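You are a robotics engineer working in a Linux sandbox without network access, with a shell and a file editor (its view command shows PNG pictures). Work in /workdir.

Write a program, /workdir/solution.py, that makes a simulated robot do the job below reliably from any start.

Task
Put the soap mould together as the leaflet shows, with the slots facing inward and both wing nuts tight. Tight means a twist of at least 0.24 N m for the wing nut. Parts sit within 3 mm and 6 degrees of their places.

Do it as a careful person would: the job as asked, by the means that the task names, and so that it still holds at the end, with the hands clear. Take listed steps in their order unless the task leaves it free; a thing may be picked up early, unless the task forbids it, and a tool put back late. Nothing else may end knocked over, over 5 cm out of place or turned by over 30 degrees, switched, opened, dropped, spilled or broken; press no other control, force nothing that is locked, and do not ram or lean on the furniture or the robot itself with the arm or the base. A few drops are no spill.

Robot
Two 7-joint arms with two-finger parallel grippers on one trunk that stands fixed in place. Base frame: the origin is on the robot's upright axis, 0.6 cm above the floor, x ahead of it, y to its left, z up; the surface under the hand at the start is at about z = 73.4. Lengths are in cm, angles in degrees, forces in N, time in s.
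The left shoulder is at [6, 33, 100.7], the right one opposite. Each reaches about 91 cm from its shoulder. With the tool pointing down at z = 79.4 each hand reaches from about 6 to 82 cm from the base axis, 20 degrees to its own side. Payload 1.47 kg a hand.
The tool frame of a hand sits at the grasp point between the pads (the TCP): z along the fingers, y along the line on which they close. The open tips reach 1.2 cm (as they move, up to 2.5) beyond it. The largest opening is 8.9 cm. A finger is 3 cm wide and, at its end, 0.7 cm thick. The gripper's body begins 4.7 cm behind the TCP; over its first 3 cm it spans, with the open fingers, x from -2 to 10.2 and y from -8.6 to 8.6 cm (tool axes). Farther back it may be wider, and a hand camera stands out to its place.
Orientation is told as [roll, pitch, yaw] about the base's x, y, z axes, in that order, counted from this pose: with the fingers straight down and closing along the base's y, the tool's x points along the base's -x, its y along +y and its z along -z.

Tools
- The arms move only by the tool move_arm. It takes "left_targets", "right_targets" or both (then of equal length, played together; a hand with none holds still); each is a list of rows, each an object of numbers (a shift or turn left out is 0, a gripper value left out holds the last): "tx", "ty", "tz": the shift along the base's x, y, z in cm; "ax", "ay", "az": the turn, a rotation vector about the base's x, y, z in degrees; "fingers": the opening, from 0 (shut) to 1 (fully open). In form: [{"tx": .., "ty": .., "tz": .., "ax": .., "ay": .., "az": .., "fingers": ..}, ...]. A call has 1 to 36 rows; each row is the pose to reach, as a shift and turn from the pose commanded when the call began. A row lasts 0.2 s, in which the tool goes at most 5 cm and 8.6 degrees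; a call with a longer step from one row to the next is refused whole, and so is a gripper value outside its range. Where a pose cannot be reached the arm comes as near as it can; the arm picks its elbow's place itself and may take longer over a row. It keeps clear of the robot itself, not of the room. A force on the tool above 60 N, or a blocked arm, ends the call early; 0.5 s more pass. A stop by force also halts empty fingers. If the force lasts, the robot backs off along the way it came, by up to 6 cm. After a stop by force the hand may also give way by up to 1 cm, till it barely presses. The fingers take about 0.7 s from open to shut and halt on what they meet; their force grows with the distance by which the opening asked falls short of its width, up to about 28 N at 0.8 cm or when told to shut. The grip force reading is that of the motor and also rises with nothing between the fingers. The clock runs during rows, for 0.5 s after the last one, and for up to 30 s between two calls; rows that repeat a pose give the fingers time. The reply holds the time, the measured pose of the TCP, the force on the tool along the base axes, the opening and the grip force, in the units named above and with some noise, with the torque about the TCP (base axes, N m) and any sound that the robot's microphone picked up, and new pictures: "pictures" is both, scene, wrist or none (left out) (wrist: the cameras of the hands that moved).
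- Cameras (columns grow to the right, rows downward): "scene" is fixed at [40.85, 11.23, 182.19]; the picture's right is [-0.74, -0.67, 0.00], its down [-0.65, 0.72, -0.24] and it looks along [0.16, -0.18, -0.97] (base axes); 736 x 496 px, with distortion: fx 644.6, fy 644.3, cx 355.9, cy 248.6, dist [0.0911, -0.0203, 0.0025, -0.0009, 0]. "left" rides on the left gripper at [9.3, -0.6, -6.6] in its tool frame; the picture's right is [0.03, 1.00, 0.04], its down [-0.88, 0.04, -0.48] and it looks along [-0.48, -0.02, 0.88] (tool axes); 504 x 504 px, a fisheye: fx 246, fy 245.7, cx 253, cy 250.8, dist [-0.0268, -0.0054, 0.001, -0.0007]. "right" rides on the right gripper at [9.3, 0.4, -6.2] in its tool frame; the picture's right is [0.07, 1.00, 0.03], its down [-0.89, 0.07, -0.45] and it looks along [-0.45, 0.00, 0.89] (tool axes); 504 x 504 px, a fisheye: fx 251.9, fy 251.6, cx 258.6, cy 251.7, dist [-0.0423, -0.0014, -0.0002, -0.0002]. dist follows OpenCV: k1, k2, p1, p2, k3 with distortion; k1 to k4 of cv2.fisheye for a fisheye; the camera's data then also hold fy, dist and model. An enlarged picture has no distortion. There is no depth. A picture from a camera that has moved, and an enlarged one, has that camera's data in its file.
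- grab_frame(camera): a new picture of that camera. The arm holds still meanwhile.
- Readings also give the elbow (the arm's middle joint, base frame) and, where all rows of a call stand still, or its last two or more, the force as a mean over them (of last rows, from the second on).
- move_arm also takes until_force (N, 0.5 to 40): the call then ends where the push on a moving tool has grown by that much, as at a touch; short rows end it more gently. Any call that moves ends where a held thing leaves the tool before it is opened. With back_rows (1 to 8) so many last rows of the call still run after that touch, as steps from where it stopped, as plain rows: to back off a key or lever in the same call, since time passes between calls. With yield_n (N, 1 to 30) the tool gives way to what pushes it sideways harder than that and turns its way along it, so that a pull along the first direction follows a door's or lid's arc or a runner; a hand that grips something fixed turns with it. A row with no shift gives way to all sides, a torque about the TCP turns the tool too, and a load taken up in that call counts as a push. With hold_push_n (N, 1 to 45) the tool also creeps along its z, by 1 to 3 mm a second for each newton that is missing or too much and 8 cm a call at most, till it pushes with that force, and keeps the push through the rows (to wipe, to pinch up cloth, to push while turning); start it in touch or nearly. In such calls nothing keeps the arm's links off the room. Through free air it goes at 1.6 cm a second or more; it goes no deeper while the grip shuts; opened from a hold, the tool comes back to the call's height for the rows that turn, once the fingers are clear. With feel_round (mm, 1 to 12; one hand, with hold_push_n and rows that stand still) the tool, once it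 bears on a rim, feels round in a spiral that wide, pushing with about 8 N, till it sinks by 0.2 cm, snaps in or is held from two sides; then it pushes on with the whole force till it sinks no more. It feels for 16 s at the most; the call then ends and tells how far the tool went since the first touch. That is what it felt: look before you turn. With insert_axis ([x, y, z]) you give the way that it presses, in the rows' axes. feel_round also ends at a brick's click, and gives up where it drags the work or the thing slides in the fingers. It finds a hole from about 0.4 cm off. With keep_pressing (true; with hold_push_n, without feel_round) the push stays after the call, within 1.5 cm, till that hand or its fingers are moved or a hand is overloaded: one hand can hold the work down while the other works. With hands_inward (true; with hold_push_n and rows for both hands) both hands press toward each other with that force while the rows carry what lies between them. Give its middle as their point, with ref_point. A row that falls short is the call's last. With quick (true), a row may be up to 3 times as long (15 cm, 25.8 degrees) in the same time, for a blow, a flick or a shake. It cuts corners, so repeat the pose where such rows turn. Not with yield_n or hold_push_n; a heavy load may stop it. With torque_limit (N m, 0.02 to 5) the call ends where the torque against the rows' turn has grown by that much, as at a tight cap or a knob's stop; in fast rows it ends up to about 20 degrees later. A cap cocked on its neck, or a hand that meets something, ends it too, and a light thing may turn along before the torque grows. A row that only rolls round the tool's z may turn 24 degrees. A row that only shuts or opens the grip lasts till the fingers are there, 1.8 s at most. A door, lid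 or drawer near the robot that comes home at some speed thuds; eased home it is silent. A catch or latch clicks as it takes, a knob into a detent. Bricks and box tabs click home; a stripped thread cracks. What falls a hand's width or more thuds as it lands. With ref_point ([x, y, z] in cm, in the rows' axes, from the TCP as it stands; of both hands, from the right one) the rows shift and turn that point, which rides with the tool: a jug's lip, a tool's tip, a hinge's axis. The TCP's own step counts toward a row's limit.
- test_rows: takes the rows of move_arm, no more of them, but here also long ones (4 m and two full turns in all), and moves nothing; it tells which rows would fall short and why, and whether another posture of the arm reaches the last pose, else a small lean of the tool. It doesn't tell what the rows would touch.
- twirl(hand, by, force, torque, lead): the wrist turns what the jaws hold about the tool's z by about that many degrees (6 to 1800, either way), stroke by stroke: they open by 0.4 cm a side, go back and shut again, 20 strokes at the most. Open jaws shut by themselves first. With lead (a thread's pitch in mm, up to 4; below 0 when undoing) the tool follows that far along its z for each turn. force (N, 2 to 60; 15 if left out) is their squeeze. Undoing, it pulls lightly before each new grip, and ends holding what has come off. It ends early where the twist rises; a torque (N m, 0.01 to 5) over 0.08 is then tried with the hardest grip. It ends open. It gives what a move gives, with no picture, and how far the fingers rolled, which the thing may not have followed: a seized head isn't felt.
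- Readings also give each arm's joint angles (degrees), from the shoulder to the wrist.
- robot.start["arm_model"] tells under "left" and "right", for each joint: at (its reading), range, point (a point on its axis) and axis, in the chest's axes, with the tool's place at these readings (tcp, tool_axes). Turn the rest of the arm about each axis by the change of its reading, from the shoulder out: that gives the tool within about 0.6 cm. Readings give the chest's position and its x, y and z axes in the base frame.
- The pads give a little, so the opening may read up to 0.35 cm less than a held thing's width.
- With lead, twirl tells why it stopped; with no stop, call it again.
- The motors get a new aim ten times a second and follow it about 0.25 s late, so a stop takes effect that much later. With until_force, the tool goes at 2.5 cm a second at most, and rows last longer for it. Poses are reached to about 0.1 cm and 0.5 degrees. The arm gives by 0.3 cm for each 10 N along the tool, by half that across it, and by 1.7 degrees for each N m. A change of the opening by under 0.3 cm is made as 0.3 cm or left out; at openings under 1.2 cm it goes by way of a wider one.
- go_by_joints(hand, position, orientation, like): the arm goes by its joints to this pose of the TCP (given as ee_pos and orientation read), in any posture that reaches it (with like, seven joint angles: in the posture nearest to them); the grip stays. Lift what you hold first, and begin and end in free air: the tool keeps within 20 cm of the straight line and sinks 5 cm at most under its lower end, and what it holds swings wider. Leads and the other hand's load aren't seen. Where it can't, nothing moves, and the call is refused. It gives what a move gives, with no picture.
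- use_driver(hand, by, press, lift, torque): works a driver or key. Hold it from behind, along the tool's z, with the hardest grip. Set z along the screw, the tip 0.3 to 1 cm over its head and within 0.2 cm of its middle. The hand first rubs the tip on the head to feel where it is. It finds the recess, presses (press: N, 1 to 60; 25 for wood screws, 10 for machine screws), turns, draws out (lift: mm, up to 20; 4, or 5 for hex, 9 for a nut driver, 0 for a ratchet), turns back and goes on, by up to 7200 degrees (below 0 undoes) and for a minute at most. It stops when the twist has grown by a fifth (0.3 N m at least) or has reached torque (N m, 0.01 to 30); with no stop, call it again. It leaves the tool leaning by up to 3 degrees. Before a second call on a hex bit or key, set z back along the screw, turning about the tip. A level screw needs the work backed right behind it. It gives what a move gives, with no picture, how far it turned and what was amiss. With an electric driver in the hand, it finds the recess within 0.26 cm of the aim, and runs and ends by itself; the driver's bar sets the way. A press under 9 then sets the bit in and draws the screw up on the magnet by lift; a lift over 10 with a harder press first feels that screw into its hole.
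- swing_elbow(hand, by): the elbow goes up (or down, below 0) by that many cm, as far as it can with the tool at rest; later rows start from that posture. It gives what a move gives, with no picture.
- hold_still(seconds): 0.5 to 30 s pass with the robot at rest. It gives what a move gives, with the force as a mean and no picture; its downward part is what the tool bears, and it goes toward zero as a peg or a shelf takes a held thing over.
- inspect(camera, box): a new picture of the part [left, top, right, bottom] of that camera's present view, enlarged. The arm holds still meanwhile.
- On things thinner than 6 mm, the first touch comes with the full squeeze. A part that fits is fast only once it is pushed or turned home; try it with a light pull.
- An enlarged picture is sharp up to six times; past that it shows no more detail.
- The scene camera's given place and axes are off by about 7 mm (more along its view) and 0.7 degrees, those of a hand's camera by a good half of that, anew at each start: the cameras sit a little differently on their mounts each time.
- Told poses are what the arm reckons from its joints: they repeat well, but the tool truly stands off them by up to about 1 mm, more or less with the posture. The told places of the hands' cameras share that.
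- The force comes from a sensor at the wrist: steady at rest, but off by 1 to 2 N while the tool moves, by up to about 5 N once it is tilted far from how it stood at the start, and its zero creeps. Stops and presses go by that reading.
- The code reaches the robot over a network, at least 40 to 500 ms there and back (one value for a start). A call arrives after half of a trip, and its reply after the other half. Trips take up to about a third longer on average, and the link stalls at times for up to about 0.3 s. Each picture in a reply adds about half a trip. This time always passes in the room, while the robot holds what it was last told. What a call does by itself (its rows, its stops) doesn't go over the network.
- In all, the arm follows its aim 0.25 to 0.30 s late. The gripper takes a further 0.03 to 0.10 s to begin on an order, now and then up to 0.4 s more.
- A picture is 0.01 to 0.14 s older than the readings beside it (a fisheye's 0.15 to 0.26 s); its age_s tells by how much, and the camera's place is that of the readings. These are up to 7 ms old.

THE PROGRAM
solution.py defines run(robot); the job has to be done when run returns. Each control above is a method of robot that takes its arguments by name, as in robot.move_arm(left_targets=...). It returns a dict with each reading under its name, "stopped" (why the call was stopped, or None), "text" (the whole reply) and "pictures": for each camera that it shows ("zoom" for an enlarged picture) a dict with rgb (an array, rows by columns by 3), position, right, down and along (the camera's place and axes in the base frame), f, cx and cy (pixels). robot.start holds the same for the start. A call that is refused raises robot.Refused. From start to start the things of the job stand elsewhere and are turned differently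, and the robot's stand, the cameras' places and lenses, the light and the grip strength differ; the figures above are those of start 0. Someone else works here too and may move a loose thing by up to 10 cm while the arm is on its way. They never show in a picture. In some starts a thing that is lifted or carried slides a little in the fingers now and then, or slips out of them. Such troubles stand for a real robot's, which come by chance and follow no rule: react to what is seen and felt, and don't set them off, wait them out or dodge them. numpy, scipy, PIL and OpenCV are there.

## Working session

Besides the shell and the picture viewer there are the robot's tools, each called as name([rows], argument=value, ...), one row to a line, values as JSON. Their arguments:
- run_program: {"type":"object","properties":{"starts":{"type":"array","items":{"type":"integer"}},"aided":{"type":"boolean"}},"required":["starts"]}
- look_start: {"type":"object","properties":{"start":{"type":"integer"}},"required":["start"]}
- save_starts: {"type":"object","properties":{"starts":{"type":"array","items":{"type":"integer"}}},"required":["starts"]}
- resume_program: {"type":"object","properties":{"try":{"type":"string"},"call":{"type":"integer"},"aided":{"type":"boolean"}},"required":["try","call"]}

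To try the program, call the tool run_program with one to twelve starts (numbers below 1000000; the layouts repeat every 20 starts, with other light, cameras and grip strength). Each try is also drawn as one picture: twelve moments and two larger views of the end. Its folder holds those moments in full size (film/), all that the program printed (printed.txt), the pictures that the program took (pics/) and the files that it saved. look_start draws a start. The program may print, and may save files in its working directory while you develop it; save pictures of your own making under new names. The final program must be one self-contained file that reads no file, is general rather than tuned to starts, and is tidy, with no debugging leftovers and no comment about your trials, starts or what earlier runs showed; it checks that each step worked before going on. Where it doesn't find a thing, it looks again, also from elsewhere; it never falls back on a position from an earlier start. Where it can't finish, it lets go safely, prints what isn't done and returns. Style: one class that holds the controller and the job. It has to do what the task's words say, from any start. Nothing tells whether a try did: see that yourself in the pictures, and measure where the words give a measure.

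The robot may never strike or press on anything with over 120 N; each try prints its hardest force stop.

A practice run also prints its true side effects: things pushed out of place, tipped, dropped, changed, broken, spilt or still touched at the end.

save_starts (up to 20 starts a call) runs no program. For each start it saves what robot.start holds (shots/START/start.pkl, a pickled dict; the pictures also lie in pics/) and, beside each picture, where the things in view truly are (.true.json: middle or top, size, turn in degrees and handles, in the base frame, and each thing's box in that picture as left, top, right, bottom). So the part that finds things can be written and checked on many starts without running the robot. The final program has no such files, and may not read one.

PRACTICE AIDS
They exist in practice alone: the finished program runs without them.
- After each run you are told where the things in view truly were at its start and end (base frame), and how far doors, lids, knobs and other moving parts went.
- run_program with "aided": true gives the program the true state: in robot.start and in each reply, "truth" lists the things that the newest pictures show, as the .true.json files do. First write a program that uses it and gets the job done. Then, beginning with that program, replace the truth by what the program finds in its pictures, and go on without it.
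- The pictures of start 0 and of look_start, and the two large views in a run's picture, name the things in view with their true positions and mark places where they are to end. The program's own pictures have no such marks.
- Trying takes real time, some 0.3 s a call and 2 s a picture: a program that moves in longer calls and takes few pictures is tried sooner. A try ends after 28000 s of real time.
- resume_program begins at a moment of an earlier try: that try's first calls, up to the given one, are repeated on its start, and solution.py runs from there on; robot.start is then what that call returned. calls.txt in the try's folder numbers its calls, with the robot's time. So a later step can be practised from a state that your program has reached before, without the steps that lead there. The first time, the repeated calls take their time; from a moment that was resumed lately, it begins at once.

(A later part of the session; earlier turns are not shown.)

```bash
cd /workdir && cat src/d_models0.py dev0.py src/ex0.py mont.py shm.py
```

```text
DIM=dict(
 base=dict(L=16.5,W=5.75,H=1.8,c=0.06,cc=0.25,gy=3.35,gw=0.65,gl=15.25,gd=0.8,gc=0.1,sx=14.2,sh=9.8,sr=0.3,st=1.8),
 board=dict(L=15.2,T=0.6,H=5.9,c=0.08,sd=0.4,ex=12.0,ew=0.55,dx=5.9,dw=0.2),
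 end=dict(T=0.5,W=3.1,H=5.0,c=0.08),
 divider=dict(T=0.15,W=3.1,H=5.0,tw=1.8,th=6.8),
 yoke=dict(T=1.1,L=5.1,H=2.4,b=1.2,f=4.2,f2=5.0,ft=1.05,c=0.1,cc=0.15,r1=0.35,r2=0.47),
 nut=dict(r=0.79,h=1.0,c=0.04,t=0.15,x0=0.55,z0=0.25,x1=1.27,z1=0.55,x2=1.9,z2=1.4,x3=1.8,z3=2.2,x4=1.11,z4=2.2,x5=0.55,z5=1.0),
 drack=dict(L=10,W=4.5,H=2.4,c=0.1,cc=0.2),
 brack=dict(x=7.0,w=1.0,W=5.0,H=2.4,y=2.8,g=0.65,sw=1.5,sh=0.8,c=0.08),
)
def pieces(kind,**d):
    from types import SimpleNamespace
    d=SimpleNamespace(**d); rings=[]
    if kind=='base':
        P=[block(both(d.L),both(d.W),(0,d.H-d.gd),corner=d.cc)]
        P+=[block(both(d.L-0.3),both(d.gy-d.gw),(0.5,d.H),top=d.gc)]
        for s in (-1,1):
            P+=[block(both(d.L),(s*(d.gy+d.gw),s*d.W),(0.5,d.H),top=d.gc,corner=d.cc),block((s*d.gl,s*d.L),both(d.W),(0.5,d.H),top=d.gc,corner=d.cc)]
            P+=[lathe([(d.sr,d.sh-d.st),(d.sr,d.sh-0.1),(d.sr-0.1,d.sh)],s*d.sx),lathe([(0.26,1),(0.26,d.sh-d.st)],s*d.sx)]
    if kind=='board':
        P=[block(both(d.L),(-d.T,d.T-d.sd),(0,d.H),top=d.c)]
        xs=[-d.L,-d.ex-d.ew,-d.ex+d.ew,-d.dx-d.dw,-d.dx+d.dw,-d.dw]; xs+=[-x for x in xs[::-1]]
        P+=[block(xs[k:k+2],both(d.T),(0,d.H),top=d.c) for k in range(0,12,2)]
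    if kind=='end': P=[block(both(d.T),both(d.W),(0,d.H),top=d.c)]
    if kind=='divider': P=[block(both(d.T),both(d.W),(0,d.H)),block(both(d.T),both(d.tw),(1,d.th))]
    if kind=='yoke':
        P=[block(both(d.T),both(d.L),(d.b,d.H),top=d.c,corner=d.cc)]+[block(both(d.ft),(s*d.f,s*d.f2),(0,d.b+0.1)) for s in (-1,1)]
        rings=[(d.r2,d.H,1),(d.r1,d.H-(d.r2-d.r1),1)][:1]
    if kind=='nut':
        P=[lathe([(d.r-d.c,0),(d.r,d.c),(d.r,d.h-d.c),(d.r-d.c,d.h)],phase=0.5)]
        w=[(d.x0,d.z0),(d.x1,d.z1),(d.x2,d.z2),(d.x3,d.z3),(d.x4,d.z4),(d.x5,d.z5)]
        P+=[np.array([(s*x,y,z) for x,z in w for y in both(d.t)]) for s in (-1,1)]
        rings=[(0.33,0,-1),(0.33,d.h,1)]
    if kind=='drack': P=[block(both(d.L),both(d.W),(0,d.H),top=d.c,corner=d.cc)]
    if kind=='brack':
        P=[block(both(d.x),both(d.sw),(0,d.sh))]
        for s in (-1,1):
            xs=(s*(d.x-d.w),s*(d.x+d.w))
            P+=[block(xs,both(d.W),(0,d.sh))]+[block(xs,ys,(0,d.H),top=d.c) for ys in ((-d.W,-d.y-d.g),both(d.y-d.g),(d.y+d.g,d.W))]
    return P,rings
DIM['finger']=dict(pw=1.5,pz=0.0,pt=0.22,bw=1.55,bz=0.05,bt=0.7,kw=1.5,kz=-1.4,kt=1.25,cc=0.2)
_p=pieces
def pieces(kind,**d):
    if kind!='finger': return _p(kind,**d)
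    from types import SimpleNamespace
    d=SimpleNamespace(**d)
    def slab(w,ys,z0,z1,c): return np.array([(s*x,y,z) for s in(-1,1) for y in ys for x,z in ((w,z0),(w,z1-c),(w-c,z1))])
    return [slab(d.pw,(0,d.pt+.05),-3.6,d.pz,d.cc),slab(d.bw,(d.pt,d.bt),-3.0,d.bz,d.cc),slab(d.kw,(d.bt-.1,d.kt),-3.0,d.kz,0.01)],[]
import pickle,sys,copy
for f in ('a_geom','b_view','d_models0'): exec(open(f'/workdir/src/{f}.py').read())
from mont import mont
np.set_printoptions(precision=3,suppress=True,linewidth=160)
def overlay(view,bodies,z=1,sp=5):
    im=cv2.resize(view.rgb[...,::-1].copy(),None,fx=z,fy=z,interpolation=cv2.INTER_CUBIC)
    for b in bodies:
        i=view.outline(b,bodies,sp)
        for u in view.project(b.world(b.shape.points[i])):
            x,y=np.round((u+.5)*z-.5).astype(int); im[y,x]=(0,255,0)
    return im
def devfit(views,bodies,free,dims={},mounts=(),sigmas=(8,5,3,2,1.3,1,.8,.7),slack=None,verbose=True):
    # free: {id(body): mask}; dims {kind:[names]}
    for sg in sigmas:
        M=[m for v in views for b in bodies if id(b) in free for m in [Match(v,b,bodies,2.5*sg+2,5)] if len(m.index)]
        cols={};n=0
        for b in bodies:
            if id(b) in free: cols[id(b)]=n;n+=6
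        for m in mounts: cols[id(m)]=n;n+=6
        if slack:
            for v in views: cols[id(v)]=n;n+=6
        dP={}
        for k,names in dims.items():
            sh=[b for b in bodies if b.kind==k][0].shape
            for nm in names:
                cols[k,nm]=n;n+=1
                d=dict(DIM[k]);d[nm]+=1e-3;P,_=pieces(k,**d)
                dv=np.vstack([(p-q)/1e-3 for p,q in zip(P,sh.pieces)]);off=np.r_[0,np.cumsum([len(p) for p in P])]
                o=sh.origin;a=off[o[:,0].astype(int)]
                D=np.zeros_like(sh.points);D[:len(o)]=dv[a+o[:,1].astype(int)]*(1-o[:,3:])+dv[a+o[:,2].astype(int)]*o[:,3:]
                dP[k,nm]=D
        for it in range(6):
            H=np.eye(n)*1e-3;g=np.zeros(n)
            for m in M:
                P,r,w,G=m.residuals(sg);J=np.zeros((len(r),n));b=m.body
                Gl=G@b.frame[:3,:3];Pl=carry(inverse(b.frame),P)
                J[:,cols[id(b)]:][:,:6]=np.c_[Gl,np.cross(Pl,Gl)]*free[id(b)]
                F=m.view.frame;Gc=G@F[:3,:3];Jc=-np.c_[Gc,np.cross(carry(inverse(F),P),Gc)]
                if id(m.view.mount) in cols: J[:,cols[id(m.view.mount)]:][:,:6]=Jc
                if slack: J[:,cols[id(m.view)]:][:,:6]=Jc
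                for (k,nm),D in dP.items():
                    if k==b.kind: J[:,cols[k,nm]]=(Gl*D[m.index]).sum(1)*b.scale
                w=w/(sg*sg*4);H+=J.T@(J*w[:,None]);g+=J.T@(w*r)
            for m in mounts:
                c=cols[id(m)];pw=1/np.array([.4]*3+[.008]*3)**2;H[c:c+6,c:c+6]+=np.diag(pw);g[c:c+6]+=pw*m
            if slack:
                for v in views:
                    c=cols[id(v)];pw=1/np.array([slack]*3+[slack/40]*3)**2;H[c:c+6,c:c+6]+=np.diag(pw);g[c:c+6]+=pw*v.slack
            for key in dP: H[cols[key],cols[key]]+=30
            s=-np.linalg.solve(H,g)*1.3
            for b in bodies:
                if id(b) in free: b.frame=nudged(b.frame,s[cols[id(b)]:][:6])
            for m in mounts: m+=s[cols[id(m)]:][:6]
            if slack:
                for v in views: v.slack+=s[cols[id(v)]:][:6]
            for (k,nm),D in dP.items():
                DIM[k][nm]+=s[cols[k,nm]];[b for b in bodies if b.kind==k][0].shape.points+=D*s[cols[k,nm]]
        sup=np.mean(np.concatenate([m.support for m in M]))
        for k in dims:
            sh=Shape(*pieces(k,**DIM[k]))
            for b in bodies:
                if b.kind==k:b.shape=sh
    if verbose:
        print('support',round(sup,3))
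        for b in bodies:
            if id(b) in free: print(b.kind,b.frame[:3,3],Rotation.from_matrix(b.frame[:3,:3]).as_euler('xyz',degrees=True))
        for m in mounts: print('mount',m[:3],np.degrees(m[3:]))
        for k,names in dims.items(): print(k,{n:round(float(DIM[k][n]),3) for n in names})
    return sup
def mk(kind,p,yaw,R=np.eye(3)): return Body(kind,Shape(*pieces(kind,**DIM[kind])),pose(p,turn(Z,yaw)@R),0.994)
ALL=np.ones(6);FLAT=np.array([1,1,1,0,0,1.])
import numpy as np, pickle, cv2
from scipy.spatial.transform import Rotation as Rot
R0=np.diag([-1.,1,-1])
def Rz(a): return Rot.from_euler('z',a,degrees=True).as_matrix()
def Ry(a): return Rot.from_euler('y',a,degrees=True).as_matrix()
def Rx(a): return Rot.from_euler('x',a,degrees=True).as_matrix()
def ori(yaw,pitch=0,roll=0): return Rz(yaw)@Ry(pitch)@Rx(roll)@R0
class X:
    def __init__(s,robot):
        s.r=robot; s.last=robot.start; s.shots=[]; s.truth=robot.start.get('truth')
    def pose(s,h):
        return np.array(s.last[h+'_ee_pos'],float),Rot.from_euler('xyz',s.last[h+'_orientation'],degrees=True).as_matrix()@R0
    def go(s,h,p,R=None,fingers=None,step=3.,astep=7.,show=False,**kw):
        p0,Ra=s.pose(h); R=Ra if R is None else R
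        d=np.array(p,float)-p0; rv=Rot.from_matrix(R@Ra.T).as_rotvec(degrees=True)
        n=int(max(1,np.ceil(np.linalg.norm(d)/step),np.ceil(np.linalg.norm(rv)/astep)))
        n=min(n,36)
        rows=[dict(zip(('tx','ty','tz','ax','ay','az'),map(float,np.r_[d,rv]*k/n))) for k in range(1,n+1)]
        if fingers is not None:
            for r in rows: r['fingers']=fingers
        s.last=s.r.move_arm(**{h+'_targets':rows},**kw)
        p1,R1=s.pose(h)
        print(h,'go',np.round(p,2),'err',np.round(p1-p,2),np.round(Rot.from_matrix(R1@R.T).as_rotvec(degrees=True),2),'F',s.last[h+'_force'],'op',s.last[h+'_opening'],s.last['stopped'],s.last[h+'_joint angles'])
        if show: print(s.last['text'])
        return s.last
    def rel(s,h,rows,**kw):
        s.last=s.r.move_arm(**{h+'_targets':rows},**kw); return s.last
    def grip(s,h,f):
        s.rel(h,[{'fingers':f}]); print(h,'grip',f,s.last[h+'_opening'],s.last[h+'_grip_force'],s.last[h+'_force'],s.last['stopped'])
    def shot(s,h,box=None,tag=''):
        r=s.r.grab_frame(camera=h) if box is None else s.r.inspect(camera=h,box=[float(b) for b in box])
        s.last={**s.last,**r}
        pic=dict(r['pictures'][h if box is None else 'zoom']); pic['hand']=h; pic['tag']=tag; pic['box']=box
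        if h!='scene': pic['tcp'],pic['R']=s.pose(h); pic['opening']=s.last[h+'_opening']; pic['q']=s.last[h+'_joint angles']
        s.shots.append(pic); return pic
    def px(s,h,P):
        c=s.r.start['pictures'][h]; 
        p0=np.array(s.r.start[h+'_ee_pos']); Rs=Rot.from_euler('xyz',s.r.start[h+'_orientation'],degrees=True).as_matrix()@R0
        p,R=s.pose(h)
        Pw=p0+Rs@(R.T@(np.array(P)-p))
        v=np.array([c['right'],c['down'],c['along']])@(Pw-c['position'])
        r=np.hypot(v[0],v[1]); th=np.arctan2(r,v[2]); k=c['dist']
        td=th*(1+k[0]*th**2+k[1]*th**4+k[2]*th**6+k[3]*th**8)
        return np.array([c['cx']+c['f']*td*v[0]/r,c['cy']+c['fy']*td*v[1]/r]),np.linalg.norm(v)
    def zoom(s,h,P,size,tag=''):
        u,d=s.px(h,P); w=max(42,250*np.arctan(size/2/d))
        return s.shot(h,[max(0,u[0]-w),max(0,u[1]-w),min(503,u[0]+w),min(503,u[1]+w)],tag)
    def save(s): pickle.dump(s.shots,open('shots.pkl','wb'))
    def things(s,n): return [t for t in s.truth if t['name']==n]
import sys,cv2,numpy as np
def mont(files,out,cols=2,scale=1.0,label=True):
    ims=[cv2.imread(f) if isinstance(f,str) else f for f in files]
    if scale!=1: ims=[cv2.resize(i,None,fx=scale,fy=scale,interpolation=cv2.INTER_AREA if scale<1 else cv2.INTER_CUBIC) for i in ims]
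    H=max(i.shape[0] for i in ims);W=max(i.shape[1] for i in ims)
    ims=[cv2.copyMakeBorder(i,0,H-i.shape[0],0,W-i.shape[1],0) for i in ims]
    if label:
        for i,f in zip(ims,files):
            if isinstance(f,str): cv2.putText(i,f.split('/')[-1][:-4],(3,12),0,.45,(0,255,255),1)
    while len(ims)%cols: ims.append(np.zeros_like(ims[0]))
    cv2.imwrite(out,np.vstack([np.hstack(ims[k:k+cols]) for k in range(0,len(ims),cols)]))
if __name__=='__main__':
    mont(sys.argv[4:],sys.argv[1],int(sys.argv[2]),float(sys.argv[3]))
import sys,pickle,cv2
from mont import mont
# shm.py run out cols scale tag/idx...
S=pickle.load(open(sys.argv[1]+'/shots.pkl','rb')); ims=[]
for i,s in enumerate(S):
    if s['tag'] in sys.argv[5:] or str(i) in sys.argv[5:]:
        im=s['rgb'][...,::-1].copy(); cv2.putText(im,f"{i} {s['tag']}",(3,14),0,.5,(0,255,255),1); ims.append(im)
mont(ims,sys.argv[2],int(sys.argv[3]),float(sys.argv[4]))
```

View /workdir/start0/pics/000_scene.png

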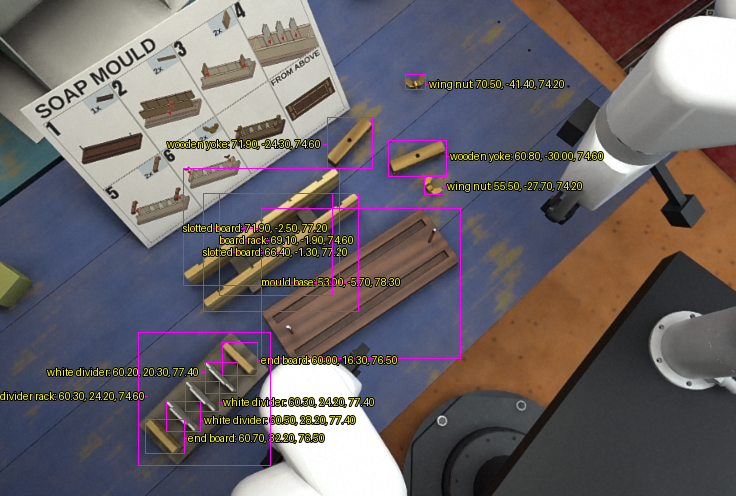

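```bash
cd /workdir && cat solution.py | tail -50; ls shots/0 shots/0/pics runs/004_start0 runs/004_start0/pics | head -60; python3 -c "
import pickle
s=pickle.load(open('shots/0/start.pkl','rb'))
print(s.keys()); print(s['arm_model']); 
for k,p in s['pictures'].items(): print(k,{a:b for a,b in p.items() if a!='rgb'})
"; cat shots/0/pics/000_scene.true.json | head -c 2500
```

```text
    def grip(s,h,f):
        s.rel(h,[{'fingers':f}]); print(h,'grip',f,s.last[h+'_opening'],s.last[h+'_grip_force'],s.last[h+'_force'],s.last['stopped'])
    def shot(s,h,box=None,tag=''):
        r=s.r.grab_frame(camera=h) if box is None else s.r.inspect(camera=h,box=[float(b) for b in box])
        s.last={**s.last,**r}
        pic=dict(r['pictures'][h if box is None else 'zoom']); pic['hand']=h; pic['tag']=tag; pic['box']=box
        if h!='scene': pic['tcp'],pic['R']=s.pose(h); pic['opening']=s.last[h+'_opening']; pic['q']=s.last[h+'_joint angles']
        s.shots.append(pic); return pic
    def px(s,h,P):
        c=s.r.start['pictures'][h]; 
        p0=np.array(s.r.start[h+'_ee_pos']); Rs=Rot.from_euler('xyz',s.r.start[h+'_orientation'],degrees=True).as_matrix()@R0
        p,R=s.pose(h)
        Pw=p0+Rs@(R.T@(np.array(P)-p))
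        v=np.array([c['right'],c['down'],c['along']])@(Pw-c['position'])
        r=np.hypot(v[0],v[1]); th=np.arctan2(r,v[2]); k=c['dist']
        td=th*(1+k[0]*th**2+k[1]*th**4+k[2]*th**6+k[3]*th**8)
        return np.array([c['cx']+c['f']*td*v[0]/r,c['cy']+c['fy']*td*v[1]/r]),np.linalg.norm(v)
    def zoom(s,h,P,size,tag=''):
        u,d=s.px(h,P); w=max(42,250*np.arctan(size/2/d))
        return s.shot(h,[max(0,u[0]-w),max(0,u[1]-w),min(503,u[0]+w),min(503,u[1]+w)],tag)
    def save(s): pickle.dump(s.shots,open('shots.pkl','wb'))
    def things(s,n): return [t for t in s.truth if t['name']==n]
def run(robot):
    x=X(robot); h='right'; rng=np.random.default_rng(0)
    x.last=robot.swing_elbow(hand=h,by=30)
    cmd=list(x.pose(h))
    def play(ps):
        rows=[dict(zip(('tx','ty','tz','ax','ay','az'),map(float,np.r_[p-cmd[0],Rot.from_matrix(R@cmd[1].T).as_rotvec(degrees=True)]))) for p,R in ps]
        x.rel(h,rows); cmd[:]=ps[-1]
    def line(p,R,n): 
        rv=Rot.from_matrix(R@cmd[1].T).as_rotvec()
        return [(cmd[0]+(p-cmd[0])*k/n,Rot.from_rotvec(rv*k/n).as_matrix()@cmd[1]) for k in range(1,n+1)]
    def err():
        p,R=x.pose(h); return np.r_[p+7*R[:,2]-cmd[0]-7*cmd[1][:,2],Rot.from_matrix(R@cmd[1].T).as_rotvec(degrees=True)]
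    play(line(np.array([50,-20,92.]),ori(-90),20))
    E={}
    for i in range(10):
        p=np.array([50,-10,93.])+rng.uniform(-6,6,3)*[1,1,.3]; R=ori(-90+rng.uniform(-20,20))
        play(line(p,R,8)); E.setdefault('arrive',[]).append(err())
        play([(p,R)]*3); E.setdefault('wait',[]).append(err())
        play(line(p-[0,0,2],R,3)); E.setdefault('down2',[]).append(err()); p=p-[0,0,2]
        play(line(p-[0,0,.6],R,3)); E.setdefault('down.6',[]).append(err()); p=p-[0,0,.6]
        e=err(); play([(p-e[:3],R)]*2); E.setdefault('corr',[]).append(err()-np.r_[e[:3],0,0,0])
        w=[(p+a*np.array([.3,.3,.3])*s,Rot.from_rotvec(a*np.array([1,1,1])*s,degrees=True).as_matrix()@R) for a,s in ((1,1),(1,1),(.7,-1),(.7,-1),(.4,1),(.4,1),(.2,-1),(.2,-1),(0,1),(0,1))]
        play(w); E.setdefault('wiggle',[]).append(err())
        w=[(p+np.array([.5,.5,.5]),Rot.from_rotvec(np.array([1.5,1.5,1.5]),degrees=True).as_matrix()@R)]*2+[(p,R)]*2
        play(w); E.setdefault('jump',[]).append(err())
    np.set_printoptions(precision=3,suppress=True)
    for k,v in E.items(): print(k,np.mean(v,0),np.std(v,0))
    for k in ('arrive','wait','down2','down.6','corr'): print(k,np.array(E[k])[:4,:2].ravel())
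runs/004_start0:
calls.txt
film
film.png
pics
printed.txt
shots.pkl
solution.py

runs/004_start0/pics:
000_left.json
000_left.png
000_right.json
000_right.png
000_scene.json
000_scene.png
004_zoom.json
004_zoom.png
005_zoom.json
005_zoom.png
007_zoom.json
007_zoom.png
008_zoom.json
008_zoom.png
010_zoom.json
010_zoom.png
011_zoom.json
011_zoom.png
014_zoom.json
014_zoom.png
015_zoom.json
015_zoom.png
017_zoom.json
017_zoom.png
019_zoom.json
019_zoom.png
021_zoom.json
021_zoom.png
022_zoom.json
022_zoom.png
025_zoom.json
025_zoom.png
026_zoom.json
026_zoom.png
028_zoom.json
028_zoom.png
029_zoom.json
029_zoom.png
032_zoom.json
032_zoom.png
033_zoom.json
033_zoom.png
035_zoom.json
035_zoom.png
036_zoom.json
036_zoom.png
039_zoom.json
039_zoom.png
040_zoom.json
040_zoom.png
dict_keys(['stopped', 'text', 't', 'left_ee_pos', 'left_orientation', 'left_force', 'left_torque', 'left_opening', 'left_grip_force', 'left_joint angles', 'left_elbow', 'right_ee_pos', 'right_orientation', 'right_force', 'right_torque', 'right_opening', 'right_grip_force', 'right_joint angles', 'right_elbow', 'chest position', 'chest axes', 'pictures', 'arm_model'])
{'left': {'at': [47.61, -8.51, -18.66, 118.4, -2.89, 69.69, -149.85], 'range': [[-175.0, 175.0], [-116.0, 118.0], [-175.0, 175.0], [-3.0, 181.0], [-175.0, 175.0], [-95.0, 178.0], [-175.0, 175.0]], 'point': [[6.0, 33.0, 0.0], [6.0, 33.0, 0.0], [3.08, 36.2, 28.98], [7.63, 33.7, 29.71], [37.93, 16.56, 25.09], [37.93, 16.56, 25.09], [44.5, 12.74, 15.39]], 'axis': [[0.0, 0.0, -1.0], [0.7385, 0.6742, 0.0], [0.0998, -0.1093, -0.989], [0.4864, 0.8725, -0.0474], [-0.811, 0.471, 0.347], [0.5021, 0.8648, -0.0001], [0.0, 0.0001, 1.0]], 'slides': [False, False, False, False, False, False, False], 'tcp': [44.5, 12.74, 0.41], 'tool_axes': [[-1.0, -0.0002, 0.0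], [-0.0002, 1.0, -0.0001], [0.0, -0.0001, -1.0]]}, 'right': {'at': [85.06, -50.46, -42.94, 118.86, -32.32, 100.7, -132.25], 'range': [[-175.0, 175.0], [-116.0, 118.0], [-175.0, 175.0], [-3.0, 181.0], [-175.0, 175.0], [-95.0, 178.0], [-175.0, 175.0]], 'point': [[6.0, -33.0, 0.0], [6.0, -33.0, 0.0], [4.06, -55.51, 18.65], [7.83, -53.38, 21.62], [32.73, -32.21, 34.46], [32.73, -32.21, 34.46], [37.85, -26.58, 24.77]], 'axis': [[0.0, 0.0, 1.0], [-0.9963, 0.086, 0.0], [-0.0663, -0.7683, 0.6366], [-0.692, 0.4951, 0.5254], [0.6615, 0.7262, 0.1871], [-0.7393, 0.6734, 0.0002], [0.0008, 0.0012, -1.0]], 'slides': [False, False, False, False, False, False, False], 'tcp': [37.86, -26.56, 9.79], 'tool_axes': [[-1.0, 0.0013, -0.0008], [0.0013, 1.0, 0.0012], [0.0008, 0.0012, -1.0]]}}
scene {'position': array([ 40.85,  11.23, 182.19]), 'right': array([-0.744 , -0.6682,  0.    ]), 'down': array([-0.6482,  0.7218, -0.2425]), 'along': array([ 0.1621, -0.1805, -0.9701]), 'f': 644.6, 'cx': 355.9, 'cy': 248.6, 'fy': 644.3, 'dist': array([ 0.0911, -0.0203,  0.0025, -0.0009,  0.    ]), 'model': 'radial', 'age_s': 0.077}
right {'position': array([ 28.57, -26.15, 116.78]), 'right': array([-0.0635,  0.9975, -0.0329]), 'down': array([0.8916, 0.0715, 0.447 ]), 'along': array([ 0.4482, -0.001 , -0.8939]), 'f': 251.9, 'cx': 258.6, 'cy': 251.7, 'fy': 251.6, 'dist': array([-0.0423, -0.0014, -0.0002, -0.0002]), 'model': 'fisheye', 'age_s': 0.203}
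left {'position': array([ 35.04,  12.2 , 107.75]), 'right': array([-0.0253,  0.9989, -0.0391]), 'down': array([0.8786, 0.041 , 0.4758]), 'along': array([ 0.4768, -0.0223, -0.8787]), 'f': 246.0, 'cx': 253.0, 'cy': 250.8, 'fy': 245.7, 'dist': array([-0.0268, -0.0054,  0.001 , -0.0007]), 'model': 'fisheye', 'age_s': 0.163}
{"time_s": 0.0, "things": [{"name": "mould base", "centre": [53.0, -5.7, 78.3], "size": [32.8, 11.4, 9.7], "yaw": -105.0, "tilt": 0, "foot_top_z": [73.4, 83.2], "box": [261, 208, 460, 358]}, {"name": "slotted board", "centre": [66.4, -1.3, 77.2], "size": [30.2, 1.2, 5.9], "yaw": -102.0, "tilt": 0, "foot_top_z": [74.2, 80.1], "box": [203, 193, 358, 311]}, {"name": "end board", "centre": [60.7, 32.2, 76.5], "size": [1.0, 6.2, 5.0], "yaw": 88.0, "tilt": 0, "foot_top_z": [74.0, 79.0], "box": [145, 419, 184, 453]}, {"name": "wooden yoke", "centre": [60.8, -30.0, 74.6], "size": [2.2, 10.1, 2.4], "yaw": 154.0, "tilt": 0, "foot_top_z": [73.4, 75.8], "box": [388, 140, 446, 176]}, {"name": "slotted board", "centre": [71.9, -2.5, 77.2], "size": [30.2, 1.2, 5.9], "yaw": -102.0, "tilt": 0, "foot_top_z": [74.2, 80.1], "box": [183, 168, 339, 285]}, {"name": "end board", "centre": [60.0, 16.3, 76.5], "size": [1.0, 6.2, 5.0], "yaw": 88.0, "tilt": 0, "foot_top_z": [74.0, 79.0], "box": [222, 342, 257, 375]}, {"name": "wooden yoke", "centre": [71.9, -24.3, 74.6], "size": [2.2, 10.1, 2.4], "yaw": -180.0, "tilt": 0, "foot_top_z": [73.4, 75.8], "box": [327, 117, 372, 168]}, {"name": "white divider", "centre": [60.5, 28.2, 77.4], "size": [0.3, 6.2, 6.8], "yaw": 88.0, "tilt": 0, "foot_top_z": [74.0, 80.8], "box": [166, 401, 200, 431]}, {"name": "white divider", "centre": [60.3, 24.2, 77.4], "size": [0.3, 6.2, 6.8], "yaw": 88.0, "tilt": 0, "foot_top_z": [74.0, 80.8], "box": [185,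 381, 219, 411]}, {"name": "white divider", "centre": [60.2, 20.3, 77.4], "size": [0.3, 6.2, 6.8], "yaw": 88.0, "tilt": 0, "foot_top_z": [74.0, 80.8], "box": [205, 362, 237, 393]}, {"name": "wing nut", "centre": [70.5, -41.4, 74.2], "size": [3.8, 1.6, 2.2], "yaw": 58.0, "tilt": 90, "foot_top_z": [73.4, 75.0], "box": [405, 74, 425, 89]}, {"name": "wing nut", "centre": [55.5, -27.7, 74.2], "size": [3.8, 1.6, 2.2], "yaw": -12.0, "tilt": 90, "foot_top_z": [73.4, 75.0], "box": [424, 175, 443, 194]}, {"name": "divider rack", "centre": [60.3, 24.2, 74.6], "size": [19.9, 8.9, 2.4], "yaw": -92.0, "tilt": 0, "foot_top_z": [73.4, 75.8], "box": [138, 332, 270, 465]}, {"name": "board rack", "centre": [69.1, -1.9, 74.6], "size": [16.3, 9.9, 2.4], "yaw": -102.0, "tilt": 0, "foot_top_z": [73.4, 75.8], "box": [219, 193, 332, 295]}]}
```

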